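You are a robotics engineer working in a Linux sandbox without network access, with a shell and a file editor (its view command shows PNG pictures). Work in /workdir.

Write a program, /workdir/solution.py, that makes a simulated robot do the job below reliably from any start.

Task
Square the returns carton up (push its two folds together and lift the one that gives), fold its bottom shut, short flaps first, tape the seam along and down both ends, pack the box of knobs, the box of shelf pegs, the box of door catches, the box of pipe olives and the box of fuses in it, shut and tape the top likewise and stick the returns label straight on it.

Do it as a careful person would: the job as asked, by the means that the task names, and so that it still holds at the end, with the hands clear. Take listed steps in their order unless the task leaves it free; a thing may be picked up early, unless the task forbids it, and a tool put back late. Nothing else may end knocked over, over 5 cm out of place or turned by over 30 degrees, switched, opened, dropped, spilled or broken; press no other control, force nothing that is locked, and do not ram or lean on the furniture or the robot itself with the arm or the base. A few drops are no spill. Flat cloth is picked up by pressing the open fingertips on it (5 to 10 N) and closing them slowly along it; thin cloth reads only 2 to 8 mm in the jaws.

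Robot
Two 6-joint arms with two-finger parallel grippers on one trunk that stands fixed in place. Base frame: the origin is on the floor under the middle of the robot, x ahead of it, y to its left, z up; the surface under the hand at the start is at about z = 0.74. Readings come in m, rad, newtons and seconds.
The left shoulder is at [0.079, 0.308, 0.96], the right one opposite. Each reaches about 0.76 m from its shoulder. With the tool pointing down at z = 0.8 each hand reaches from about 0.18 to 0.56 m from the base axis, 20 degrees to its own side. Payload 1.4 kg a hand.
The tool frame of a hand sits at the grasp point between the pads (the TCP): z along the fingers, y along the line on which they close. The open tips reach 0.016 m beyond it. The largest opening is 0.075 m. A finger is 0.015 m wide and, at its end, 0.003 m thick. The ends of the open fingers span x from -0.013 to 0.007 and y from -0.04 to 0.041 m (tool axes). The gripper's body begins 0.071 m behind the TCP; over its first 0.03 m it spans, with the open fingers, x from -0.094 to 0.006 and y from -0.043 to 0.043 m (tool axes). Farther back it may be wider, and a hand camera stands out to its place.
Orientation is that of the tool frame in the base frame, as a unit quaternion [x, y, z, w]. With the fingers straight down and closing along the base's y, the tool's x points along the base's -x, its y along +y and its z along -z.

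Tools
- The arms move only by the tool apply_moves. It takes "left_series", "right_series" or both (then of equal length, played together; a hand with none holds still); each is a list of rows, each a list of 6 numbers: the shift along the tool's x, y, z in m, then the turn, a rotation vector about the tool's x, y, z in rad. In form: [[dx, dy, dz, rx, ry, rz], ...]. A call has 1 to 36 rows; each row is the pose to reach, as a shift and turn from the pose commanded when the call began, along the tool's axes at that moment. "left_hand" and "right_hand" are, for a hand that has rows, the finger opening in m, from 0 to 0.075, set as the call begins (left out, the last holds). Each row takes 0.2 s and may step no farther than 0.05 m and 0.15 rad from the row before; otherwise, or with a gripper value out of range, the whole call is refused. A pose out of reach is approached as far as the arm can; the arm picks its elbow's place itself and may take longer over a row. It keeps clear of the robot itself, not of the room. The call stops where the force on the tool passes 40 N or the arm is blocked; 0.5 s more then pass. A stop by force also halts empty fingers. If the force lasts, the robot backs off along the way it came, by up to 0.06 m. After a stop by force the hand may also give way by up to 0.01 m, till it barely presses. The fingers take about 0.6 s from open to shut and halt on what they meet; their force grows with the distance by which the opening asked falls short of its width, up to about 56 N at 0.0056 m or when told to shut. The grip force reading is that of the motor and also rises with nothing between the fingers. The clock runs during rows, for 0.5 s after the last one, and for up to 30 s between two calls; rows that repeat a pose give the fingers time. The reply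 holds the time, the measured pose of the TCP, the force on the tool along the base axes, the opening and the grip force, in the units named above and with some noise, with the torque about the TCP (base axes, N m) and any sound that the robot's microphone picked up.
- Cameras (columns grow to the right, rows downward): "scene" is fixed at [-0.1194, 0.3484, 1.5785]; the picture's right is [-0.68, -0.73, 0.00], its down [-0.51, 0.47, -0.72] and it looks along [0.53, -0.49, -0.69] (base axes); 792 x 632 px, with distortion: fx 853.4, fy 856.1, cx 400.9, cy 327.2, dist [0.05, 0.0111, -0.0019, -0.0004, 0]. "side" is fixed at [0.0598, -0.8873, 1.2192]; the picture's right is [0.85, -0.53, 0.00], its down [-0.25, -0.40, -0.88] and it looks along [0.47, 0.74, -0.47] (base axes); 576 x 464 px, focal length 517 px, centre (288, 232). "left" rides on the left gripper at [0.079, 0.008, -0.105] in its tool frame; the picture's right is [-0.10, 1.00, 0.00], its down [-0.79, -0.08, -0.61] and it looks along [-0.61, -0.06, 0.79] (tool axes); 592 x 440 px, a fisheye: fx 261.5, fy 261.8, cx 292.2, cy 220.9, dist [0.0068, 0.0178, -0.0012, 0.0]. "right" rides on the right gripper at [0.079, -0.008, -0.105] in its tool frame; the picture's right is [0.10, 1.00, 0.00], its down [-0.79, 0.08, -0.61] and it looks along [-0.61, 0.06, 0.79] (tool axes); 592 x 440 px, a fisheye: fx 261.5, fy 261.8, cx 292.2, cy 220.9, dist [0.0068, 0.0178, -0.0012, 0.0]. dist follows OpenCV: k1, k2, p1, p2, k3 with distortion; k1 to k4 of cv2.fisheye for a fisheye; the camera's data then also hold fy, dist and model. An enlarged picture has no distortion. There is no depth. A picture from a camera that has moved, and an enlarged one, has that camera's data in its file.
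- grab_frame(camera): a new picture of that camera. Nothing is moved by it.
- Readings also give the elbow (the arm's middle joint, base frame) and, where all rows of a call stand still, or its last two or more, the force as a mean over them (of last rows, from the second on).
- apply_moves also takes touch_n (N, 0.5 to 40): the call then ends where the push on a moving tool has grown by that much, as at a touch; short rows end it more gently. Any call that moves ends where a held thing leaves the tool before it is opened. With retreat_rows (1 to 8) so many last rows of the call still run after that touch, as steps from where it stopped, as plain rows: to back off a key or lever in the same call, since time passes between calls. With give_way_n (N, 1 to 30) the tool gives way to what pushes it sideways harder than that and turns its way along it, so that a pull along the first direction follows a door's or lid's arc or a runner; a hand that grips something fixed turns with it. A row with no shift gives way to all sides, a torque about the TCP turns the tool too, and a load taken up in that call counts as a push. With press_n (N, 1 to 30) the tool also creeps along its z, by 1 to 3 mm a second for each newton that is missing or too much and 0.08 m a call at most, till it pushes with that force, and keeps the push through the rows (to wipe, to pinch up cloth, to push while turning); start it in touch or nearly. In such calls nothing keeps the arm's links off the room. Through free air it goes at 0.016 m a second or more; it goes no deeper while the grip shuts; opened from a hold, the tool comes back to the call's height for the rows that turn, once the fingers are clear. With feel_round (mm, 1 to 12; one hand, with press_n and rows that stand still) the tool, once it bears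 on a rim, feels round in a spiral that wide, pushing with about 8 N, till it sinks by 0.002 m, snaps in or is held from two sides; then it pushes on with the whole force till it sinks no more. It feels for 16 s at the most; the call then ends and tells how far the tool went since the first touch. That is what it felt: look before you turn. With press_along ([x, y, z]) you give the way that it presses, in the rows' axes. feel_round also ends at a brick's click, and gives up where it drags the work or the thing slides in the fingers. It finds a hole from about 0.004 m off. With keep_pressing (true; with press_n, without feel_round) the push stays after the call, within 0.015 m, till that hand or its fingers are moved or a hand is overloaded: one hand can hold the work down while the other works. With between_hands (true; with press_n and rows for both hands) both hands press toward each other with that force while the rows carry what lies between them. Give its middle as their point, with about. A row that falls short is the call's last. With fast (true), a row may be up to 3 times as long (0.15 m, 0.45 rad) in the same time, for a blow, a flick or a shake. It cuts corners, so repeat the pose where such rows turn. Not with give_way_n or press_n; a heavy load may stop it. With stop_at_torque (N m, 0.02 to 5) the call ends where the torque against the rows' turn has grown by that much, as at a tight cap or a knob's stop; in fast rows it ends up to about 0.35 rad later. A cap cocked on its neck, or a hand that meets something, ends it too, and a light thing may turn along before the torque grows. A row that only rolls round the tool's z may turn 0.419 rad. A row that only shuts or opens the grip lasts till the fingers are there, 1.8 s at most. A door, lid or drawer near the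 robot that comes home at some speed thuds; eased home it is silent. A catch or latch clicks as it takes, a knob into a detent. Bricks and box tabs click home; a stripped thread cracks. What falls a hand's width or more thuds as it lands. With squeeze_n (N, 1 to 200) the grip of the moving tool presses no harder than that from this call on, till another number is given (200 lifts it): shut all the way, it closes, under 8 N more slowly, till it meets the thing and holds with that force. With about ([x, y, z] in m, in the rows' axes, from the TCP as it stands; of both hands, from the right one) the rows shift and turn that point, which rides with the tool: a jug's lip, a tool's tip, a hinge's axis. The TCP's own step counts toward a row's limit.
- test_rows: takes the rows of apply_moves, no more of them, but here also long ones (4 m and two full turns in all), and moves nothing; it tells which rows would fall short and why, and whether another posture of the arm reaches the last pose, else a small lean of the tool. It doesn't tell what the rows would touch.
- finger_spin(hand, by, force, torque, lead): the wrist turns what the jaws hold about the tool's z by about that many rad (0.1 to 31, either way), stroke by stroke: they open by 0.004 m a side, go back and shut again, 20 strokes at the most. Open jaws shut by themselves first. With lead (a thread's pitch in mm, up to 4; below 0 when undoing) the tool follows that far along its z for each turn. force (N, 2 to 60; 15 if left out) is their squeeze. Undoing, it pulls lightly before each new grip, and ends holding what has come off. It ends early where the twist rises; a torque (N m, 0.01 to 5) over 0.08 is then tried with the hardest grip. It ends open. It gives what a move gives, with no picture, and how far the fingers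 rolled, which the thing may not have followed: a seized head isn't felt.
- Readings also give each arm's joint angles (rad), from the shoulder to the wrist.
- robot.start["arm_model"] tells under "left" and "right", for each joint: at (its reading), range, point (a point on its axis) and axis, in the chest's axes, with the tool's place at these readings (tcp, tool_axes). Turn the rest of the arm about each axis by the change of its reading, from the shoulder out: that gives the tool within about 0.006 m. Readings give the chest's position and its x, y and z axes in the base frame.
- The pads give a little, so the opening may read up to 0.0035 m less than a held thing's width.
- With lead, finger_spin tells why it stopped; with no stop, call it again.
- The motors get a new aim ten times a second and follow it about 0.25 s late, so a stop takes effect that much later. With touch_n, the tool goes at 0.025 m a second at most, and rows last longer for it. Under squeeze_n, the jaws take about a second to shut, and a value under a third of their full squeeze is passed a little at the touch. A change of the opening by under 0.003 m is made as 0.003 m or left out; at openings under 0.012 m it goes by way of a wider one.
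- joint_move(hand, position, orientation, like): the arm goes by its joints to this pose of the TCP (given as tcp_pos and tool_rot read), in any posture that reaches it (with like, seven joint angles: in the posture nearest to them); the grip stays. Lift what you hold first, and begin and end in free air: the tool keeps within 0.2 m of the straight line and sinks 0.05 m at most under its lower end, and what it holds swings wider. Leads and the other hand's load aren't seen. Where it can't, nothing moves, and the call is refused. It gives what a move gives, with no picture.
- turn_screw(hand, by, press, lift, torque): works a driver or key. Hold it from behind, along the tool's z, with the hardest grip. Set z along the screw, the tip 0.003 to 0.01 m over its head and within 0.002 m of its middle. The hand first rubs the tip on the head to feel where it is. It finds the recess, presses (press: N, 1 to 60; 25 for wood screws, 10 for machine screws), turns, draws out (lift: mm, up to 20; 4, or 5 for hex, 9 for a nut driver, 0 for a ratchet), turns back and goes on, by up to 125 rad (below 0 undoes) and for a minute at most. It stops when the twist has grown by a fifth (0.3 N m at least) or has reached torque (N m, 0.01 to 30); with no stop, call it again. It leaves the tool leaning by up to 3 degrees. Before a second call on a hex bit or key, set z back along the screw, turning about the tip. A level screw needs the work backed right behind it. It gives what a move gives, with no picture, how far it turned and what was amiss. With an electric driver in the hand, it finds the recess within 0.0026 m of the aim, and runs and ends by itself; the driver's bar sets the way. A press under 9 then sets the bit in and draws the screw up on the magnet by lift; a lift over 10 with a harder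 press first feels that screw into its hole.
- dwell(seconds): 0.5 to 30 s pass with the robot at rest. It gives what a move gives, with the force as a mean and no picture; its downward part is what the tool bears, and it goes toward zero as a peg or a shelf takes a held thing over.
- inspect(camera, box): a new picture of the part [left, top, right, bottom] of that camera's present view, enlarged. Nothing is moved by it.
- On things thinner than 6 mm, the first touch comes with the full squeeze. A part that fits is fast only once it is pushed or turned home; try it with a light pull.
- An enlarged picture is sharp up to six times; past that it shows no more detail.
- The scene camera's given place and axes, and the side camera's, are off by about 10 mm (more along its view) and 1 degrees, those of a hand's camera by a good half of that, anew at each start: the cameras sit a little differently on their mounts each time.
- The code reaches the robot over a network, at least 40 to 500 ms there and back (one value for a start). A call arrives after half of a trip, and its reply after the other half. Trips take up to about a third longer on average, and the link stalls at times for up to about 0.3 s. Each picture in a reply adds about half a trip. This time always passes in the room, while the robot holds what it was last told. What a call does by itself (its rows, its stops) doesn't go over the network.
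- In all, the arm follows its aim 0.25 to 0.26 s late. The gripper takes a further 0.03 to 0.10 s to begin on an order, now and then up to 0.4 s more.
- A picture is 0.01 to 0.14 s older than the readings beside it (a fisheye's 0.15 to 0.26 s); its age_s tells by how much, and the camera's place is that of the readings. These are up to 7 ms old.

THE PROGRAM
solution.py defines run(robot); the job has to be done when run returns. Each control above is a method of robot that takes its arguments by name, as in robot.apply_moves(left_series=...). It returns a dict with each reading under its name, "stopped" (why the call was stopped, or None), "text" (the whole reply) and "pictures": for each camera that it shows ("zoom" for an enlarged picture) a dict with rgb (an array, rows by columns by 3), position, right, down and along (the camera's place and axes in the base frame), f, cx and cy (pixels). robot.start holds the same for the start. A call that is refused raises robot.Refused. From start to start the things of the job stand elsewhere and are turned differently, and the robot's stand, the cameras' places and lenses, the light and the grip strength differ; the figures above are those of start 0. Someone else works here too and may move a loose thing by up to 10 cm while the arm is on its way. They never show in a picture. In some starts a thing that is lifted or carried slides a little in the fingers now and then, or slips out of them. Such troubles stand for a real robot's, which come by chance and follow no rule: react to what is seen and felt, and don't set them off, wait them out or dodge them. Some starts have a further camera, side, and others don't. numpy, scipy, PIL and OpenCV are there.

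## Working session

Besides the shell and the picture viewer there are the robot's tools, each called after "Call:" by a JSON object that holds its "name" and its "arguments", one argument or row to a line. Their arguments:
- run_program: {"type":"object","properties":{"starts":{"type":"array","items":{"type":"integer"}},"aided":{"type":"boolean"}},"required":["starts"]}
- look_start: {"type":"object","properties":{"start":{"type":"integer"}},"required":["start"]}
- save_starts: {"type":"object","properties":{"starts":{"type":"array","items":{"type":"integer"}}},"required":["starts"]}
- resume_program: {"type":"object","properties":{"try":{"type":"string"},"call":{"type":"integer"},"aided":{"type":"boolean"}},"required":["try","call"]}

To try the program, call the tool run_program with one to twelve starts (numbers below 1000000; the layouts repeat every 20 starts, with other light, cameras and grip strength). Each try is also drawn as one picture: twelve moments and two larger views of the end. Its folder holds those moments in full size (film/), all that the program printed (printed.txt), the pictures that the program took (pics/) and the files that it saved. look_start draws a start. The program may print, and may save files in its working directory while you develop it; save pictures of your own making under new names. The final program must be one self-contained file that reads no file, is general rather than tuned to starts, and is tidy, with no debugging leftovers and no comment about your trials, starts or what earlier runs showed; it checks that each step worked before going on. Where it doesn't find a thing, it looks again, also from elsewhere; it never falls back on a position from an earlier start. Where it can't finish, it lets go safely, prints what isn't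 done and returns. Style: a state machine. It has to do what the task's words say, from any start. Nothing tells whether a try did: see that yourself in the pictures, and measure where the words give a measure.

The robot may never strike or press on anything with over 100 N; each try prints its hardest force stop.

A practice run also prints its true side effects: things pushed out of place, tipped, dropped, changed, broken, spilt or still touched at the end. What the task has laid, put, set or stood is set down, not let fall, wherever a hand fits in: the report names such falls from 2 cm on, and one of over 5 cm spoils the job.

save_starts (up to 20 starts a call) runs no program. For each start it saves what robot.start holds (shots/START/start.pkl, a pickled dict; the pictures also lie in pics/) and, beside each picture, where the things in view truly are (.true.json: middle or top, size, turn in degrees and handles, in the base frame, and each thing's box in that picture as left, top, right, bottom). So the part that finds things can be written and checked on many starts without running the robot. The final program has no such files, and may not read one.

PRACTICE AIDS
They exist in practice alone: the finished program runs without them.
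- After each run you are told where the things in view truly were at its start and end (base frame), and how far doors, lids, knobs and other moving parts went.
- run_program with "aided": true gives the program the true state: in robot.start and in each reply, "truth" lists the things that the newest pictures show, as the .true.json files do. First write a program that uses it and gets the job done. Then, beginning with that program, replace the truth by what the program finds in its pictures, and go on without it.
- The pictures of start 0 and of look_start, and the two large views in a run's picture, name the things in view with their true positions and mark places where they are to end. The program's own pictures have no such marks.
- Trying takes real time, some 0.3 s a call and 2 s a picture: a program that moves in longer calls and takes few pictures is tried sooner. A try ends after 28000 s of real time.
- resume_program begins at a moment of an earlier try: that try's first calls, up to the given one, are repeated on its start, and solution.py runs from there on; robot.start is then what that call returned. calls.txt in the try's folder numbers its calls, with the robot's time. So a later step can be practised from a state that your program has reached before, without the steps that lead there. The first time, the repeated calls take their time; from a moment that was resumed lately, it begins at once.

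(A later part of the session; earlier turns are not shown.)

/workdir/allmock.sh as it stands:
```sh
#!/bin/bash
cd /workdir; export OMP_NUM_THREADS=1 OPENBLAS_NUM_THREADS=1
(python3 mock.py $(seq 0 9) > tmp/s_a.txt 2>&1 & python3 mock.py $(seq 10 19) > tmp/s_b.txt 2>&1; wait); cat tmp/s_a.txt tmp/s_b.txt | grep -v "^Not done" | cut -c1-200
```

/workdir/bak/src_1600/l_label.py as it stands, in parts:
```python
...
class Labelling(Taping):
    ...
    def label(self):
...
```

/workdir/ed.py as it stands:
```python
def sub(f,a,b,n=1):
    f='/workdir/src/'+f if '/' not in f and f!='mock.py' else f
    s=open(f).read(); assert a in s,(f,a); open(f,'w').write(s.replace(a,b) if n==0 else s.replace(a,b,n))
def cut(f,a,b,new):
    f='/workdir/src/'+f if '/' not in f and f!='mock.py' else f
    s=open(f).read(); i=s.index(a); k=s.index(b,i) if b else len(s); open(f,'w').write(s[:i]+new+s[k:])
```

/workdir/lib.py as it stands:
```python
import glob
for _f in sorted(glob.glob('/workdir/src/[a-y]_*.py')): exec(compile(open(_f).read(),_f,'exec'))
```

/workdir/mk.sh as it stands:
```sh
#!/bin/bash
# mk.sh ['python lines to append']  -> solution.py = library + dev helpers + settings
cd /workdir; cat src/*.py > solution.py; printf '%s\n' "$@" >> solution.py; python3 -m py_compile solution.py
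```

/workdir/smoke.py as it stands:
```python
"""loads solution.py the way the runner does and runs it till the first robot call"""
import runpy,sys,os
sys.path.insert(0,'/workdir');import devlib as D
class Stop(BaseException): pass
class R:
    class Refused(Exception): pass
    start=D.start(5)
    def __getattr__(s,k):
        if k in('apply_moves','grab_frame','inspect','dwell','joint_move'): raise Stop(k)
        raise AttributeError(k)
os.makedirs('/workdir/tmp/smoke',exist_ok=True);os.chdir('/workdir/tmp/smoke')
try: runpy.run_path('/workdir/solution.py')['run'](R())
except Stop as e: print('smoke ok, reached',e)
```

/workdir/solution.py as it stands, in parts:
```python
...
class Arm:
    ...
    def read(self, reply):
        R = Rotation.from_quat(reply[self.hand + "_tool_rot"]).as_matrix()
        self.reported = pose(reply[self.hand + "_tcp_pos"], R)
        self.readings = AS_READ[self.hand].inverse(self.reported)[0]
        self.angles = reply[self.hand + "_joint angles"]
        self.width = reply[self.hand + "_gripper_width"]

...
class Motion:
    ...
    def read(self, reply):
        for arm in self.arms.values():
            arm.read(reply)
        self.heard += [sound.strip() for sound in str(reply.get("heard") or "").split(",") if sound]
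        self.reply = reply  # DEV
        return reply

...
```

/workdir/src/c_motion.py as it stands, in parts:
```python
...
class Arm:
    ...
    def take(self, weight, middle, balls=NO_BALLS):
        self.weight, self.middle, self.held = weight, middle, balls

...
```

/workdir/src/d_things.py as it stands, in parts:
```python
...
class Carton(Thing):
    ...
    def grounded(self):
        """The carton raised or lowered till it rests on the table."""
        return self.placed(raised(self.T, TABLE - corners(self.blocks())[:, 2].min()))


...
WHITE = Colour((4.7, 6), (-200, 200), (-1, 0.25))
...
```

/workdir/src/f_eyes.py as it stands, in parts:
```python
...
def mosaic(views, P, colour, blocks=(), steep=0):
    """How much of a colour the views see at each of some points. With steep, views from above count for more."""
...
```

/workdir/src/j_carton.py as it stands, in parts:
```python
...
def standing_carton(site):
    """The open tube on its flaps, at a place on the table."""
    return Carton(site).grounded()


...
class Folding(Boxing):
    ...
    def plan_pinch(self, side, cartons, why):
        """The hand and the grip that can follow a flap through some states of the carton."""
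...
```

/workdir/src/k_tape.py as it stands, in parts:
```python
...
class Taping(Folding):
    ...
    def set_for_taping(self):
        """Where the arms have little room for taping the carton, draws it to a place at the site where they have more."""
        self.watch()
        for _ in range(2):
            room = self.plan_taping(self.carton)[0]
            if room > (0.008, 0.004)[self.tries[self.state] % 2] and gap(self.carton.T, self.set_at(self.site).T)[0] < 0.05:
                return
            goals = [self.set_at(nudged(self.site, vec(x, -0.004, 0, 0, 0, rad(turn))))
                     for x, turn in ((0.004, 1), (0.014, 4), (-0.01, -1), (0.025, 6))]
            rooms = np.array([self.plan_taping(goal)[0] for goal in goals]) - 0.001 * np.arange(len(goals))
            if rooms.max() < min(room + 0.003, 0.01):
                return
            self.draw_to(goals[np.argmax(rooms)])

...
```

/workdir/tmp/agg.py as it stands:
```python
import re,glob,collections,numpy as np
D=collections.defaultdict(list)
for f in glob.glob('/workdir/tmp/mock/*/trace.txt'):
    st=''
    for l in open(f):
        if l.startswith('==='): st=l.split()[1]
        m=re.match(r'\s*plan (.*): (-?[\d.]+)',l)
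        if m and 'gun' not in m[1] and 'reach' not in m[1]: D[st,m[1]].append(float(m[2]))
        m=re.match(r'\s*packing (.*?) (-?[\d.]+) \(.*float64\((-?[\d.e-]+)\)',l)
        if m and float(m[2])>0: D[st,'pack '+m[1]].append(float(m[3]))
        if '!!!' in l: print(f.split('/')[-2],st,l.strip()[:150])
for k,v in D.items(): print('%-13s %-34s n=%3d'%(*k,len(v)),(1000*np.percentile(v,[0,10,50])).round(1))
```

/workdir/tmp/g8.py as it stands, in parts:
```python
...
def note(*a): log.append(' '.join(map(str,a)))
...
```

```bash
cd /workdir; grep -E "tow|see |gun to|!!!" runs/076_start268/trace.txt | cut -c1-170 | sed 's/ TRUE/ T/'
```

```text
  tow [-0.1   -0.009  0.   ] 55.0 0.02
  see confirm tape gun [688] sc+ri share 0.65 m 0.51 n 161 0.65 p [ 0.719 -0.549  0.769] yaw 103.5 T [0.717, -0.551, 0.769] 103.0 0
  see find tape gun [692] sc+ri share 0.94 m 0.94 n 83 0.94 p [ 0.72  -0.549  0.77 ] yaw 103.6 T [0.717, -0.551, 0.769] 103.0 0
  see confirm tape gun [699] sc+ri share 0.63 m 0.60 n 212 0.70/0.43 p [ 0.619 -0.555  0.769] yaw 104.1 T [0.618, -0.558, 0.769] 103.0 0
  tow [ 0.   -0.07  0.  ] 29.999999999999996 0.015
  see confirm tape gun [703] sc+ri share 0.80 m 0.80 n 125 0.80 p [ 0.62  -0.552  0.769] yaw 104.2 T [0.618, -0.558, 0.769] 103.0 0
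  see confirm tape gun [710] sc+ri share 0.79 m 0.79 n 121 0.79 p [ 0.625 -0.622  0.769] yaw 108.5 T [0.623, -0.626, 0.769] 108.0 0
  tow [-0.049  0.049  0.   ] 40.0 0.02
  see confirm tape gun [714] sc+ri share 0.72 m 0.68 n 147 0.72 p [ 0.624 -0.622  0.769] yaw 108.7 T [0.623, -0.626, 0.769] 108.0 0
  see confirm tape gun [720] sc+ri share 0.71 m 0.71 n 201 0.78/0.53 p [ 0.573 -0.569  0.769] yaw 108.9 T [0.571, -0.575, 0.769] 108.0 0
  gun to [ 0.589 -0.558  0.769] 38.0 0.001 0.014 [-0.195] [-22.] [1] [-28.]
  see confirm tape gun [724] sc+ri share 0.82 m 0.82 n 189 0.88/0.71 p [ 0.573 -0.571  0.769] yaw 108.5 T [0.571, -0.575, 0.769] 108.0 0
  see confirm tape gun [735] sc+ri share 0.24 m 0.24 n 127 0.24 p [ 0.46  -0.606  0.769] yaw 34.8 T [0.465, -0.609, 0.769] 29.0 0
  see find tape gun [739] sc+ri share 0.89 m 0.89 n 104 0.89 p [ 0.47  -0.613  0.77 ] yaw 29.0 T [0.465, -0.609, 0.769] 29.0 0
  see confirm tape gun [743] sc+ri share 0.79 m 0.79 n 116 0.79 p [ 0.47  -0.614  0.77 ] yaw 29.2 T [0.465, -0.609, 0.769] 29.0 0
```

```bash
cd /workdir; cat > final.py <<'E'
"""builds the stripped solution.py and lints it"""
import glob,re,ast,builtins,collections,sys
text=''.join(open(f).read() for f in sorted(glob.glob('/workdir/src/[a-y]_*.py')))
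text=''.join(l for l in text.splitlines(True) if '# DEV' not in l)
text=re.sub(r'\n{4,}','\n\n\n',text); text=re.sub(r'\n{3}(?=    )','\n\n',text).rstrip('\n')+'\n'
out=sys.argv[1] if len(sys.argv)>1 else '/workdir/solution.py'
open(out,'w').write(text)
tree=ast.parse(text)
loads=collections.Counter(n.id for n in ast.walk(tree) if isinstance(n,ast.Name) and isinstance(n.ctx,ast.Load))
attrs=collections.Counter(n.attr for n in ast.walk(tree) if isinstance(n,ast.Attribute) and isinstance(n.ctx,ast.Load))
top=set()
for n in tree.body:
    if isinstance(n,(ast.FunctionDef,ast.ClassDef)): top.add(n.name)
    elif isinstance(n,(ast.Import,ast.ImportFrom)): top|={(a.asname or a.name) for a in n.names}
    else: top|={m.id for m in ast.walk(n) if isinstance(m,ast.Name) and isinstance(m.ctx,ast.Store)}
print('unused top',[t for t in top if not loads[t] and t!='run'])
bound=top|set(dir(builtins))
for c in [n for n in tree.body if isinstance(n,ast.ClassDef)]:
    for f in c.body:
        if isinstance(f,ast.FunctionDef) and not f.name.startswith('__') and not attrs[f.name]: print('unused method',c.name,f.name)
for f in [m for n in tree.body for m in ([n] if isinstance(n,ast.FunctionDef) else n.body if isinstance(n,ast.ClassDef) else []) if isinstance(m,ast.FunctionDef)]:
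    st={m.id for m in ast.walk(f) if isinstance(m,ast.Name) and isinstance(m.ctx,ast.Store)}|{a.arg for a in ast.walk(f) if isinstance(a,ast.arg)}|{m.name for m in ast.walk(f) if isinstance(m,(ast.FunctionDef,ast.ExceptHandler)) and m is not f and m.name}
    ld={m.id for m in ast.walk(f) if isinstance(m,ast.Name) and isinstance(m.ctx,ast.Load)}
    if ld-st-bound: print('UNDEFINED in',f.name,ld-st-bound)
    if st-ld-{'self','_'}: print('unused in',f.name,f.lineno,st-ld-{'self','_'})
stores={n.attr for n in ast.walk(tree) if isinstance(n,ast.Attribute) and isinstance(n.ctx,ast.Store)}
print('attrs never read',[a for a in stores if not attrs[a]])
defs=stores|{f.name for f in ast.walk(tree) if isinstance(f,ast.FunctionDef)}|{m.id for c in tree.body if isinstance(c,ast.ClassDef) for n in c.body if isinstance(n,ast.Assign) for m in ast.walk(n) if isinstance(m,ast.Name)}
print('self attrs never set',{n.attr for n in ast.walk(tree) if isinstance(n,ast.Attribute) and isinstance(n.value,ast.Name) and n.value.id=='self' and n.attr not in defs})
print(len(text.splitlines()),'lines; longest',max(map(len,text.splitlines())),'; words:',re.findall(r'(?i)\b(truth|trace|debug|note|no_side|getattr|open\()',text))
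E
python3 final.py; ./py smoke.py; grep -n "DEV" src/f_eyes.py src/h_survey.py | cut -c1-220
```

```text
unused top ['standing_carton']
unused in likeness 778 {'part'}
unused in likeness 907 {'outer', 'part'}
unused in likeness 948 {'part'}
unused in downward 1498 {'Q'}
unused in face 1581 {'Q'}
unused in stand_back 1590 {'poses'}
unused in find_flat_carton 1813 {'attempt'}
unused in find_table 1864 {'count'}
unused in plan_pinch 2439 {'why'}
attrs never read []
self attrs never set {'__dict__'}
3350 lines; longest 148 ; words: ['Note']
smoke ok, reached grab_frame
src/f_eyes.py:58:        if self.fixed.get("side") and getattr(motion.robot, "no_side", False): del self.fixed["side"]  # DEV
src/f_eyes.py:71:        self.truth = {t["name"]: t for t in reply.get("truth", [])}  # DEV
src/f_eyes.py:77:        view.cast = self.casts.get(camera, 0)  # DEV
src/f_eyes.py:81:        view.call = self.motion.calls()  # DEV
src/f_eyes.py:93:                view.cast = self.casts[camera]  # DEV
src/f_eyes.py:206:                    self.last = fit  # DEV
src/f_eyes.py:209:        if not best: self.last = None  # DEV
src/h_survey.py:26:        self.dump(views)  # DEV
src/h_survey.py:41:            self.show("flat", [view], fit)  # DEV
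src/h_survey.py:50:        self.show("learn", [view], fit)  # DEV
src/h_survey.py:107:            note("card", origin(foot).round(3), deg(-math.atan(slope)).round())  # DEV
src/h_survey.py:108:        note("table", np.round(self.table, 3).tolist())  # DEV
src/h_survey.py:116:            self.show("locate " + name, views, self.eyes.last)  # DEV
```

```bash
cd /workdir; cat final.py | head -80; grep -n "standing_carton" src/*.py mock.py tmp/*.py | head; grep -n "def plan_pinch" -A25 src/*.py | head -60
```

```text
"""builds the stripped solution.py and lints it"""
import glob,re,ast,builtins,collections,sys
text=''.join(open(f).read() for f in sorted(glob.glob('/workdir/src/[a-y]_*.py')))
text=''.join(l for l in text.splitlines(True) if '# DEV' not in l)
text=re.sub(r'\n{4,}','\n\n\n',text); text=re.sub(r'\n{3}(?=    )','\n\n',text).rstrip('\n')+'\n'
out=sys.argv[1] if len(sys.argv)>1 else '/workdir/solution.py'
open(out,'w').write(text)
tree=ast.parse(text)
loads=collections.Counter(n.id for n in ast.walk(tree) if isinstance(n,ast.Name) and isinstance(n.ctx,ast.Load))
attrs=collections.Counter(n.attr for n in ast.walk(tree) if isinstance(n,ast.Attribute) and isinstance(n.ctx,ast.Load))
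top=set()
for n in tree.body:
    if isinstance(n,(ast.FunctionDef,ast.ClassDef)): top.add(n.name)
    elif isinstance(n,(ast.Import,ast.ImportFrom)): top|={(a.asname or a.name) for a in n.names}
    else: top|={m.id for m in ast.walk(n) if isinstance(m,ast.Name) and isinstance(m.ctx,ast.Store)}
print('unused top',[t for t in top if not loads[t] and t!='run'])
bound=top|set(dir(builtins))
for c in [n for n in tree.body if isinstance(n,ast.ClassDef)]:
    for f in c.body:
        if isinstance(f,ast.FunctionDef) and not f.name.startswith('__') and not attrs[f.name]: print('unused method',c.name,f.name)
for f in [m for n in tree.body for m in ([n] if isinstance(n,ast.FunctionDef) else n.body if isinstance(n,ast.ClassDef) else []) if isinstance(m,ast.FunctionDef)]:
    st={m.id for m in ast.walk(f) if isinstance(m,ast.Name) and isinstance(m.ctx,ast.Store)}|{a.arg for a in ast.walk(f) if isinstance(a,ast.arg)}|{m.name for m in ast.walk(f) if isinstance(m,(ast.FunctionDef,ast.ExceptHandler)) and m is not f and m.name}
    ld={m.id for m in ast.walk(f) if isinstance(m,ast.Name) and isinstance(m.ctx,ast.Load)}
    if ld-st-bound: print('UNDEFINED in',f.name,ld-st-bound)
    if st-ld-{'self','_'}: print('unused in',f.name,f.lineno,st-ld-{'self','_'})
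stores={n.attr for n in ast.walk(tree) if isinstance(n,ast.Attribute) and isinstance(n.ctx,ast.Store)}
print('attrs never read',[a for a in stores if not attrs[a]])
defs=stores|{f.name for f in ast.walk(tree) if isinstance(f,ast.FunctionDef)}|{m.id for c in tree.body if isinstance(c,ast.ClassDef) for n in c.body if isinstance(n,ast.Assign) for m in ast.walk(n) if isinstance(m,ast.Name)}
print('self attrs never set',{n.attr for n in ast.walk(tree) if isinstance(n,ast.Attribute) and isinstance(n.value,ast.Name) and n.value.id=='self' and n.attr not in defs})
print(len(text.splitlines()),'lines; longest',max(map(len,text.splitlines())),'; words:',re.findall(r'(?i)\b(truth|trace|debug|note|no_side|getattr|open\()',text))
src/j_carton.py:13:def standing_carton(site):
tmp/g1.py:13:    j.eyes.expect(standing_carton(j.bottom_site).folded(range(4),rad(60)),np.zeros(15));j.state=State.BOTTOM_TAPE
tmp/s3.py:8:    site=lying(x,y,TABLE,rad(yaw));c=open_carton(site) if top else standing_carton(site)
tmp/sites.py:10:    j.site=lying(x,y,TABLE,rad(yaw));c=standing_carton(j.site);j.eyes.expect(c,np.zeros(15));return c
src/j_carton.py:280:    def plan_pinch(self, side, cartons, why):
src/j_carton.py-281-        """The hand and the grip that can follow a flap through some states of the carton."""
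src/j_carton.py-282-        grips, cost = flap_pinches(side, np.arange(-90, 91, 10))
src/j_carton.py-283-        plans = []
src/j_carton.py-284-        for hand in HANDS:
src/j_carton.py-285-            room = 1
src/j_carton.py-286-            for carton in cartons:
src/j_carton.py-287-                poses = carton.flap(side, carton.flaps[1, side]) @ grips
src/j_carton.py-288-                solid, flap = apart(carton, side)
src/j_carton.py-289-                poses, width = (chained(backed(poses, 0.045), poses), 0.04) if carton is cartons[0] else (poses, 0)
src/j_carton.py-290-                room = np.minimum(room, self.rate(hand, poses, width, ["carton"], solid + self.load(), gripped=flap))
src/j_carton.py-291-            score = np.minimum(room, 0.015) - cost
src/j_carton.py-292-            plans.append((score.max() + 0.006, hand, grips[np.argmax(score), 0]))
src/j_carton.py-293-        plan = max(plans, key=lambda plan: plan[0])
src/j_carton.py-294-        note("  pinch", why, side, plan[1], round(plan[0], 4), origin(plan[2]).round(3), axis(plan[2], 2).round(2))  # DEV
src/j_carton.py-295-        return plan
src/j_carton.py-296-
src/j_carton.py-297-    def take_flap(self, hand, side, grip, later, sweep=()):
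src/j_carton.py-298-        """Pinches a flap, with the other arm clear of the poses that are to follow."""
src/j_carton.py-299-        def pinching():
src/j_carton.py-300-            return self.carton.flap(side, self.carton.flaps[1, side]) @ grip
src/j_carton.py-301-
src/j_carton.py-302-        self.approach(hand, chained(backed(pinching(), 0.045), later), 0.05, sweep=sweep)
src/j_carton.py-303-        self.confirm_carton()
src/j_carton.py-304-        self.move({hand: chained(backed(pinching(), 0.03), pinching())}, speed=0.08)
src/j_carton.py-305-        self.pinch(hand)
```

```bash
cd /workdir; grep -n "def find_flat_carton" -A32 src/*.py; grep -n "def find_table" -A40 src/*.py
```

```text
src/h_survey.py:33:    def find_flat_carton(self):
src/h_survey.py-34-        for attempt in range(2):
src/h_survey.py-35-            view = self.eyes.take("scene")
src/h_survey.py-36-            fits = []
src/h_survey.py-37-            for guess in search([view], flat_carton(0.45, -0.25, -SHUT), 0.26, rad(np.arange(-49, 50, 3.5))):
src/h_survey.py-38-                self.eyes.expect(guess, carton_doubt(0.03, 0.04, 0.003, dict.fromkeys(range(4), 0.01)))
src/h_survey.py-39-                fits.append((self.eyes.fit([view], starts=(24, 4, 1)), guess))
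src/h_survey.py-40-            fit, guess = max(fits, key=lambda pair: pair[0].evidence)
src/h_survey.py-41-            self.show("flat", [view], fit)  # DEV
src/h_survey.py-42-            if fit.share > 0.65 and fit.count > 50:
src/h_survey.py-43-                self.eyes.believe(fit)
src/h_survey.py-44-                return view
src/h_survey.py-45-            self.travel(PARKED)
src/h_survey.py-46-        raise Trouble("the carton isn't seen")
src/h_survey.py-47-
src/h_survey.py-48-    def learn_from(self, view, least=0.62):
src/h_survey.py-49-        fit = self.eyes.fit([view], starts=(100, 10, 1))
src/h_survey.py-50-        self.show("learn", [view], fit)  # DEV
src/h_survey.py-51-        good = fit.count > 45 and fit.share > least
src/h_survey.py-52-        if good:
src/h_survey.py-53-            self.eyes.believe(fit)
src/h_survey.py-54-        return good
src/h_survey.py-55-
src/h_survey.py-56-    def calibrate(self):
src/h_survey.py-57-        """Looks at the carton from the postures that tell most of the arms' errors."""
src/h_survey.py-58-        views, learnt = [], dict.fromkeys(HANDS, 0)
src/h_survey.py-59-        for turn in range(9):
src/h_survey.py-60-            goals = {}
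src/h_survey.py-61-            for hand in HANDS[::1 if turn % 2 else -1]:
src/h_survey.py-62-                target = origin(self.carton.T) + 0.05 * SIDE[hand] * Y
src/h_survey.py-63-                other = self.swept(OTHER[hand], goals[OTHER[hand]], OPEN) if goals else None
src/h_survey.py-64-                goals[hand] = self.vantage(hand, target, other, (0.27, 0.35, 0.43), lambda Q, T: (
src/h_survey.py-65-                    (0.5 if turn else 0.05) * self.eyes.gains(hand, Q)
src/h_survey.py:86:    def find_table(self, views):
src/h_survey.py-87-        """Finds the table's front edge and its ends, and the card that stands on it."""
src/h_survey.py-88-        P = ground(*WORK_AREA, TABLE, 0.005)
src/h_survey.py-89-        xs, ys = P[:, 0, 0], P[0, :, 1]
src/h_survey.py-90-        wood = mosaic(views, P, WOOD)
src/h_survey.py-91-        middle = origin(self.carton.T)
src/h_survey.py-92-        front = xs[np.argmax(rise(wood[:, np.abs(ys - middle[1]) < 0.45].mean(1)) * (xs < middle[0] - 0.02))]
src/h_survey.py-93-        rises = rise(np.percentile(wood[(xs > front + 0.02) & (xs < front + 0.35)], 75, axis=0))
src/h_survey.py-94-        left = ys[np.argmax((np.interp(ys - TABLE_WIDTH, ys, rises) - rises) * (ys > middle[1] + 0.35))]
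src/h_survey.py-95-        self.table = (front, 0.9), (left - TABLE_WIDTH, left)
src/h_survey.py-96-        parts, count = ndimage.label((mosaic(views, P, WHITE) > 0.55) & (P[..., 0] > middle[0] + 0.1)
src/h_survey.py-97-                                     & (np.abs(P[..., 1] - middle[1]) < 0.4))
src/h_survey.py-98-        card = parts == 1 + np.argmax(np.bincount(parts.ravel(), minlength=2)[1:])
src/h_survey.py-99-        wide = np.flatnonzero(card.sum(0) > 2)
src/h_survey.py-100-        if len(wide) > 20:
src/h_survey.py-101-            x, y = xs[card[:, wide].argmax(0)], ys[wide]
src/h_survey.py-102-            half = len(y) // 3
src/h_survey.py-103-            slope = np.median((x[half:] - x[:-half]) / (y[half:] - y[:-half]))
src/h_survey.py-104-            y = y[np.abs(x - slope * y - np.median(x - slope * y)) < 0.02][[0, -1]].mean(), np.median(x - slope * y)
src/h_survey.py-105-            foot = lying(y[1] + slope * y[0], y[0], TABLE, -math.atan(slope))
src/h_survey.py-106-            self.room["card"] = [block(foot @ pose(R=rot(Y, rad(12))) @ pose((0.1, 0, 0.16)), 0.2, 0.46, 0.36)]
src/h_survey.py-107-            note("card", origin(foot).round(3), deg(-math.atan(slope)).round())  # DEV
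src/h_survey.py-108-        note("table", np.round(self.table, 3).tolist())  # DEV
src/h_survey.py-109-
src/h_survey.py-110-    def find_things(self, views):
src/h_survey.py-111-        middle, doubtful = origin(self.carton.T), []
src/h_survey.py-112-        (front, back), (right, left) = self.table
src/h_survey.py-113-        wanted = [(GUN, Gun(), (right, middle[1] - 0.1)), (LABEL, Label(), (middle[1] + 0.2, left))]
src/h_survey.py-114-        for name, thing, across in wanted + [(name, Box(name), (middle[1], left)) for name in BOXES]:
src/h_survey.py-115-            found, merit = self.eyes.locate([thing], views, (front, back), across, self.blocks((*FIXTURES, "carton")))
src/h_survey.py-116-            self.show("locate " + name, views, self.eyes.last)  # DEV
src/h_survey.py-117-            self.things[name] = thing.placed(shifted(thing.T, vec(middle[0], np.mean(across), 0)))
src/h_survey.py-118-            if found:
src/h_survey.py-119-                self.enter(name, found)
src/h_survey.py-120-            if merit < SURE:
src/h_survey.py-121-                doubtful.append(name)
src/h_survey.py-122-        for name in doubtful:
src/h_survey.py-123-            self.find(name)
src/h_survey.py-124-
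src/h_survey.py-125-    def enter(self, name, thing):
src/h_survey.py-126-        if name == LABEL and axis(thing.T, 0)[0] < 0:
```

```bash
cd /workdir; sed -n 1,30p src/j_carton.py; grep -n "plan_pinch(" src/*.py; grep -n "standing_carton" -r --include=*.py . | grep -v "^./bak" | head
```

```text
# ----------------------------------------------------------------------------
# Making up the carton: squaring it, standing it on end, folding its flaps and turning it over.
# ----------------------------------------------------------------------------
BOTTOM_SITES = (0.425, 0.47), (-0.15, -0.11), (-50, -48)
TOP_SITES = (0.46, 0.48), (-0.155, -0.145), (-52, -46)
FOLD_PUSH, HARD_PUSH, CLASP = 13, 27, 8.5
SHIFT_AT = 66
END = LENGTH / 2 + BOARD


def standing_carton(site):
    """The open tube on its flaps, at a place on the table."""
    return Carton(site).grounded()


def open_carton(site):
    """The carton with its bottom shut, at a place on the table."""
    return Carton(site).folded(range(4), SHUT).upended().placed(site).grounded()


def hull(T):
    """One block round a carton with its flaps straight."""
    return block(T, LENGTH + 0.03, WIDTH + 0.01, 2 * (HINGE[1] + FLAP))


def fold_fingers(carton, angle, shift, left_lean, left_out, right_out, place, force=0.0, steep=None, off=0.0):
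    """Both closed hands at the folds of a lying carton whose corners stand at some angles (degrees).
    Gives for each hand its poses and its push."""
src/j_carton.py:280:    def plan_pinch(self, side, cartons, why):
src/j_carton.py:318:        plans = [(*self.plan_pinch(side, [self.carton, on_way(0.5), goal], "centre"), side) for side in LONG]
src/j_carton.py:353:            score, hand, grip = self.plan_pinch(side, [self.carton.folded([side], a) for a in np.linspace(start, angle, 3)], "crease")
./src/j_carton.py:13:def standing_carton(site):
./solution.py:2177:def standing_carton(site):
./tmp/sites.py:10:    j.site=lying(x,y,TABLE,rad(yaw));c=standing_carton(j.site);j.eyes.expect(c,np.zeros(15));return c
./tmp/g1.py:13:    j.eyes.expect(standing_carton(j.bottom_site).folded(range(4),rad(60)),np.zeros(15));j.state=State.BOTTOM_TAPE
./tmp/s3.py:8:    site=lying(x,y,TABLE,rad(yaw));c=open_carton(site) if top else standing_carton(site)
./runs/059_start9/solution.py:2041:def standing_carton(site):
./runs/051_start10/solution.py:1896:def standing_carton(site):
./runs/053_start5/solution.py:1944:def standing_carton(site):
./runs/073_start273/solution.py:2220:def standing_carton(site):
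./runs/076_start268/solution.py:2226:def standing_carton(site):
```

```bash
cd /workdir; cat > tmp/e90.py <<'E'
from ed import *
sub('j_carton.py','''def standing_carton(site):
    """The open tube on its flaps, at a place on the table."""
    return Carton(site).grounded()


''','')
sub('j_carton.py','def plan_pinch(self, side, cartons, why):','def plan_pinch(self, side, cartons):')
sub('j_carton.py','note("  pinch", why, side,','note("  pinch", side,')
sub('j_carton.py',', goal], "centre"), side)',', goal]), side)')
sub('j_carton.py','np.linspace(start, angle, 3)], "crease")','np.linspace(start, angle, 3)])')
sub('h_survey.py','''        for attempt in range(2):
            view = self.eyes.take("scene")
            fits = []''','''        for _ in range(2):
            view = self.eyes.take("scene")
            fits = []''')
sub('h_survey.py','''        parts, count = ndimage.label((mosaic(views, P, WHITE) > 0.55) & (P[..., 0] > middle[0] + 0.1)
                                     & (np.abs(P[..., 1] - middle[1]) < 0.4))''','''        parts, _ = ndimage.label((mosaic(views, P, WHITE) > 0.55) & (P[..., 0] > middle[0] + 0.1)
                                 & (np.abs(P[..., 1] - middle[1]) < 0.4))''')
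E
./py tmp/e90.py; cp -r src bak/src_077; ./mk.sh ""; SEED=1 timeout 560 ./allmock.sh; ./py tmp/agg.py | tail -30
```

```text
0 The carton is packed, taped and labelled.
1 The carton is packed, taped and labelled.
2 The carton is packed, taped and labelled.
3 The carton is packed, taped and labelled.
4 The carton is packed, taped and labelled.
5 The carton is packed, taped and labelled.
6 The carton is packed, taped and labelled.
7 The carton is packed, taped and labelled.
8 The carton is packed, taped and labelled.
9 The carton is packed, taped and labelled.
   mem 487
10 The carton is packed, taped and labelled.
11 The carton is packed, taped and labelled.
12 The carton is packed, taped and labelled.
13 The carton is packed, taped and labelled.
14 The carton is packed, taped and labelled.
15 The carton is packed, taped and labelled.
16 The carton is packed, taped and labelled.
17 The carton is packed, taped and labelled.
18 The carton is packed, taped and labelled.
19 The carton is packed, taped and labelled.
   mem 503
SQUARE        square the carton                  n= 20 [ 5.7 18.6 21.7]
STAND         stand the carton up                n= 20 [12.3 16.4 24.4]
BOTTOM_SHORT  fold a flap                        n= 40 [13.4 13.8 18.8]
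BOTTOM_SHORT  push two flaps in                  n= 20 [ 6.6 11.2 15.5]
BOTTOM_LONG   fold a flap                        n= 40 [15.2 15.2 15.4]
BOTTOM_LONG   push two flaps in                  n= 20 [31.5 31.5 31.8]
BOTTOM_TAPE   tape the carton where it stands    n= 20 [15.  18.3 21.5]
TURN          turn the carton over               n= 20 [ 5.2 12.1 12.1]
PACK          pack knobs                         n= 20 [2.  2.1 2.2]
PACK          pack shelf pegs                    n= 20 [-3.1 -3.  -2.6]
PACK          pack door catches                  n= 20 [2.8 4.6 5.2]
PACK          pack pipe olives                   n= 20 [3.9 4.4 6.7]
PACK          pack fuses                         n= 20 [3.  3.9 5. ]
TOP_SHORT     fold a flap                        n= 40 [18.8 18.8 19.3]
TOP_SHORT     push two flaps in                  n= 20 [10.2 13.4 15.3]
TOP_LONG      fold a flap                        n= 40 [ 5.7  6.5 11.1]
TOP_LONG      push two flaps in                  n= 20 [31.4 31.4 31.8]
TOP_TAPE      draw the carton into place         n=  4 [16.6 16.6 16.6]
TOP_TAPE      tape the carton where it stands    n= 20 [15.1 16.6 16.6]
PEEL          carry the label                    n= 20 [ 95.7 101.7 106. ]
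PEEL          press the label on                 n= 20 [19. 19. 19.]
BOTTOM_TAPE   draw the carton into place         n=  1 [14.9 14.9 14.9]
```

```bash
cd /workdir; python3 final.py; ./py smoke.py; md5sum solution.py; cp solution.py bak/solution_077.py
```

```text
unused top []
unused in likeness 778 {'part'}
unused in likeness 907 {'outer', 'part'}
unused in likeness 948 {'part'}
unused in downward 1498 {'Q'}
unused in face 1581 {'Q'}
unused in stand_back 1590 {'poses'}
attrs never read []
self attrs never set {'__dict__'}
3345 lines; longest 148 ; words: ['Note']
smoke ok, reached grab_frame
eb9c5f6e8828940f6736a55ee4856443  solution.py
```

Call:
{"name": "run_program", "arguments": {
  "starts": [300,301,302,303,304,305,326,327,328,329,330,331]
}}

```text
start 300: the program ran to its end; ended at 1036 s after 958 calls; force stops 0; side effects: none; picture: runs/077_start300/film.png
truly, at the start (base frame, m): returns carton middle [0.429, -0.235, 0.742], turned -83.0 degrees; box of knobs middle [0.407, -0.046, 0.758], turned 76.0 degrees; returns carton inside top [0.385, -0.24, 0.828], turned -83.0 degrees; box of shelf pegs middle [0.35, 0.102, 0.755], turned 19.0 degrees; box of door catches middle [0.514, 0.089, 0.757], turned -113.0 degrees; box of pipe olives middle [0.516, -0.035, 0.756], turned -37.0 degrees; box of fuses middle [0.399, 0.252, 0.754], turned -30.0 degrees; returns label middle [0.654, 0.06, 0.815], turned -97.0 degrees; returns carton left bottom flap middle [0.335, -0.211, 0.749], turned to 0.0 degrees (shut 90.0, open 0.0); returns carton front bottom flap middle [0.336, -0.246, 0.742], turned to 0.0 degrees (shut 90.0, open 0.0); returns carton left wall middle [0.425, -0.2, 0.749], turned to 2.0 degrees (shut 90.0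, open 0.0); returns carton left top flap middle [0.514, -0.189, 0.749], turned to 0.0 degrees (shut 90.0, open 0.0); returns carton front top flap middle [0.522, -0.223, 0.742], turned to 0.0 degrees (shut 90.0, open 0.0); returns carton back bottom flap middle [0.357, -0.415, 0.752], turned to 0.0 degrees (shut 90.0, open 0.0); returns carton back wall middle [0.45, -0.403, 0.752], turned to 178.0 degrees (shut 90.0, open 0.0); returns carton right bottom flap middle [0.365, -0.449, 0.745], turned to -0.0 degrees (shut 90.0, open 0.0)
truly, at the end (base frame, m): returns carton middle [0.538, -0.098, 0.792], turned -48.0 degrees; box of knobs middle [0.515, -0.12, 0.765], turned 137.0 degrees; returns carton inside top [0.473, -0.155, 0.748], turned -48.0 degrees; box of shelf pegs middle [0.475, -0.157, 0.758], turned -47.0 degrees; box of pipe olives middle [0.51, -0.129, 0.799], turned -48.0 degrees; box of fuses middle [0.44, -0.187, 0.795], turned 133.0 degrees; returns label middle [0.509, -0.128, 0.845], turned -138.0 degrees; returns carton back top flap middle [0.444, -0.188, 0.843], turned to 90.3 degrees (shut 90.0, open 0.0); returns carton back wall middle [0.412, -0.217, 0.792], turned to 91.8 degrees (shut 90.0, open 0.0); returns carton right top flap middle [0.527, -0.217, 0.837], turned to 93.0 degrees (shut 90.0, open 0.0); returns carton left top flap middle [0.424, -0.098, 0.839], turned to 90.1 degrees (shut 90.0, open 0.0); returns carton right wall middle [0.556, -0.248, 0.792], turned to 88.2 degrees (shut 90.0, open 0.0); returns carton front top flap middle [0.506, -0.126, 0.843], turned to 90.3 degrees (shut 90.0, open 0.0); returns carton left wall middle [0.394, -0.067, 0.792], turned to 88.2 degrees (shut 90.0, open 0.0); returns carton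 back bottom flap middle [0.444, -0.188, 0.742], turned to 90.0 degrees (shut 90.0, open 0.0); returns carton right bottom flap middle [0.527, -0.217, 0.745], turned to 89.7 degrees (shut 90.0, open 0.0)
truly, parts that move: returns carton left bottom flap turns from 90 (shut) to 0 (open) degrees: 0 at the start, 0 to 144.8 on the way, 89.7 at the end; returns carton front bottom flap turns from 90 (shut) to 0 (open) degrees: 0 at the start, -4.1 to 90.3 on the way, 90 at the end; returns carton left wall turns from 90 (shut) to 0 (open) degrees: 2 at the start, 2 to 135 on the way, 88.2 at the end; returns carton left top flap turns from 90 (shut) to 0 (open) degrees: 0 at the start, -0.1 to 142.4 on the way, 90.1 at the end; returns carton front top flap turns from 90 (shut) to 0 (open) degrees: 0 at the start, -1.8 to 90.3 on the way, 90.3 at the end; returns carton back bottom flap turns from 90 (shut) to 0 (open) degrees: 0 at the start, -4.7 to 90.4 on the way, 90 at the end; returns carton back wall turns from 90 (shut) to 0 (open) degrees: 178 at the start, 45 to 178 on the way, 91.8 at the end; returns carton right bottom flap turns from 90 (shut) to 0 (open) degrees: -0 at the start, -0.9 to 168.9 on the way, 89.7 at the end
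The carton is packed, taped and labelled.

start 301: the program ran to its end; ended at 1187 s after 1056 calls; force stops 0; side effects: none; picture: runs/077_start301/film.png
truly, at the start (base frame, m): returns carton middle [0.477, -0.344, 0.742], turned -82.0 degrees; box of knobs middle [0.54, -0.133, 0.758], turned 134.0 degrees; returns carton inside top [0.433, -0.35, 0.828], turned -82.0 degrees; box of shelf pegs middle [0.439, 0.0, 0.755], turned -163.0 degrees; box of door catches middle [0.485, 0.133, 0.757], turned -170.0 degrees; box of pipe olives middle [0.576, -0.022, 0.756], turned -120.0 degrees; box of fuses middle [0.682, -0.095, 0.754], turned -15.0 degrees; returns label middle [0.672, 0.044, 0.815], turned -76.0 degrees; returns carton left bottom flap middle [0.383, -0.321, 0.749], turned to 0.0 degrees (shut 90.0, open 0.0); returns carton front bottom flap middle [0.384, -0.357, 0.742], turned to 0.0 degrees (shut 90.0, open 0.0); returns carton left wall middle [0.472, -0.309, 0.749], turned to 2.0 degrees (shut 90.0, open 0.0); returns carton left top flap middle [0.561, -0.297, 0.749], turned to 0.0 degrees (shut 90.0, open 0.0); returns carton back bottom flap middle [0.407, -0.525, 0.752], turned to 0.0 degrees (shut 90.0, open 0.0); returns carton front top flap middle [0.57, -0.331, 0.742], turned to 0.0 degrees (shut 90.0, open 0.0); returns carton back wall middle [0.5, -0.512, 0.752], turned to 178.0 degrees (shut 90.0, open 0.0); returns carton right bottom flap middle [0.415, -0.559, 0.745], turned to -0.0 degrees (shut 90.0, open 0.0)
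truly, at the end (base frame, m): returns carton middle [0.538, -0.079, 0.792], turned -52.0 degrees; box of knobs middle [0.515, -0.1, 0.765], turned 127.0 degrees; returns carton inside top [0.47, -0.133, 0.748], turned -52.0 degrees; box of shelf pegs middle [0.475, -0.132, 0.76], turned 128.0 degrees; box of door catches middle [0.428, -0.167, 0.764], turned 128.0 degrees; box of pipe olives middle [0.504, -0.104, 0.799], turned -51.0 degrees; returns label middle [0.506, -0.106, 0.845], turned -141.0 degrees; returns carton back top flap middle [0.438, -0.163, 0.843], turned to 90.3 degrees (shut 90.0, open 0.0); returns carton front top flap middle [0.504, -0.106, 0.843], turned to 90.3 degrees (shut 90.0, open 0.0); returns carton left top flap middle [0.423, -0.072, 0.839], turned to 90.4 degrees (shut 90.0, open 0.0); returns carton right top flap middle [0.519, -0.197, 0.836], turned to 94.2 degrees (shut 90.0, open 0.0); returns carton back wall middle [0.404, -0.189, 0.792], turned to 91.3 degrees (shut 90.0, open 0.0); returns carton right wall middle [0.546, -0.23, 0.792], turned to 88.7 degrees (shut 90.0, open 0.0); returns carton left wall middle [0.396, -0.039, 0.792], turned to 88.7 degrees (shut 90.0, open 0.0); returns carton back bottom flap middle [0.438, -0.163, 0.742], turned to 90.0 degrees (shut 90.0, open 0.0); returns carton right bottom flap middle [0.519, -0.197, 0.745], turned to 89.7 degrees (shut 90.0, open 0.0)
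truly, parts that move: returns carton left bottom flap turns from 90 (shut) to 0 (open) degrees: 0 at the start, -0.1 to 151.9 on the way, 89.7 at the end; returns carton front bottom flap turns from 90 (shut) to 0 (open) degrees: 0 at the start, -4.3 to 90.4 on the way, 90 at the end; returns carton left wall turns from 90 (shut) to 0 (open) degrees: 2 at the start, 2 to 135 on the way, 88.7 at the end; returns carton left top flap turns from 90 (shut) to 0 (open) degrees: 0 at the start, -0.5 to 143.3 on the way, 90.4 at the end; returns carton back bottom flap turns from 90 (shut) to 0 (open) degrees: 0 at the start, -3 to 90.4 on the way, 90 at the end; returns carton front top flap turns from 90 (shut) to 0 (open) degrees: 0 at the start, -0.6 to 90.3 on the way, 90.3 at the end; returns carton back wall turns from 90 (shut) to 0 (open) degrees: 178 at the start, 45 to 178 on the way, 91.3 at the end; returns carton right bottom flap turns from 90 (shut) to 0 (open) degrees: -0 at the start, -0 to 158.9 on the way, 89.7 at the end
The carton is packed, taped and labelled.

start 302: the program ran to its end; ended at 1168 s after 944 calls; force stops 1, the hardest at 40 N; side effects: none; picture: runs/077_start302/film.png
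truly, at the start (base frame, m): returns carton middle [0.492, -0.187, 0.742], turned -71.0 degrees; box of knobs middle [0.366, -0.014, 0.758], turned 0.0 degrees; returns carton inside top [0.45, -0.201, 0.828], turned -71.0 degrees; box of shelf pegs middle [0.457, 0.068, 0.755], turned -19.0 degrees; box of door catches middle [0.416, 0.155, 0.757], turned 171.0 degrees; box of pipe olives middle [0.362, 0.07, 0.756], turned -69.0 degrees; box of fuses middle [0.649, -0.008, 0.754], turned 135.0 degrees; returns label middle [0.606, 0.123, 0.815], turned -64.0 degrees; returns carton left bottom flap middle [0.396, -0.182, 0.749], turned to 0.0 degrees (shut 90.0, open 0.0); returns carton front bottom flap middle [0.403, -0.217, 0.742], turned to 0.0 degrees (shut 90.0, open 0.0); returns carton left wall middle [0.481, -0.153, 0.749], turned to 2.0 degrees (shut 90.0, open 0.0); returns carton back bottom flap middle [0.457, -0.378, 0.752], turned to 0.0 degrees (shut 90.0, open 0.0); returns carton right bottom flap middle [0.472, -0.41, 0.745], turned to -0.0 degrees (shut 90.0, open 0.0); returns carton back wall middle [0.546, -0.348, 0.752], turned to 178.0 degrees (shut 90.0, open 0.0); returns carton left top flap middle [0.566, -0.125, 0.749], turned to 0.0 degrees (shut 90.0, open 0.0); returns carton front top flap middle [0.581, -0.157, 0.742], turned to 0.0 degrees (shut 90.0, open 0.0)
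truly, at the end (base frame, m): returns carton middle [0.501, -0.056, 0.792], turned -50.0 degrees; box of knobs middle [0.292, -0.296, 0.758], turned 83.0 degrees; box of shelf pegs middle [0.351, -0.414, 0.755], turned -60.0 degrees; box of door catches middle [0.416, 0.155, 0.757], turned 171.0 degrees; box of pipe olives middle [0.362, 0.07, 0.756], turned -69.0 degrees; box of fuses middle [0.357, -0.52, 0.754], turned 31.0 degrees; returns label middle [0.606, 0.123, 0.815], turned -64.0 degrees; returns carton back top flap middle [0.371, -0.173, 0.886], turned to -1.4 degrees (shut 90.0, open 0.0); red tape gun middle [0.534, -0.564, 0.769], turned 35.0 degrees; returns carton right top flap middle [0.514, -0.207, 0.882], turned to 1.0 degrees (shut 90.0, open 0.0); returns carton back wall middle [0.372, -0.172, 0.792], turned to 92.3 degrees (shut 90.0, open 0.0); returns carton right wall middle [0.514, -0.208, 0.792], turned to 87.7 degrees (shut 90.0, open 0.0)
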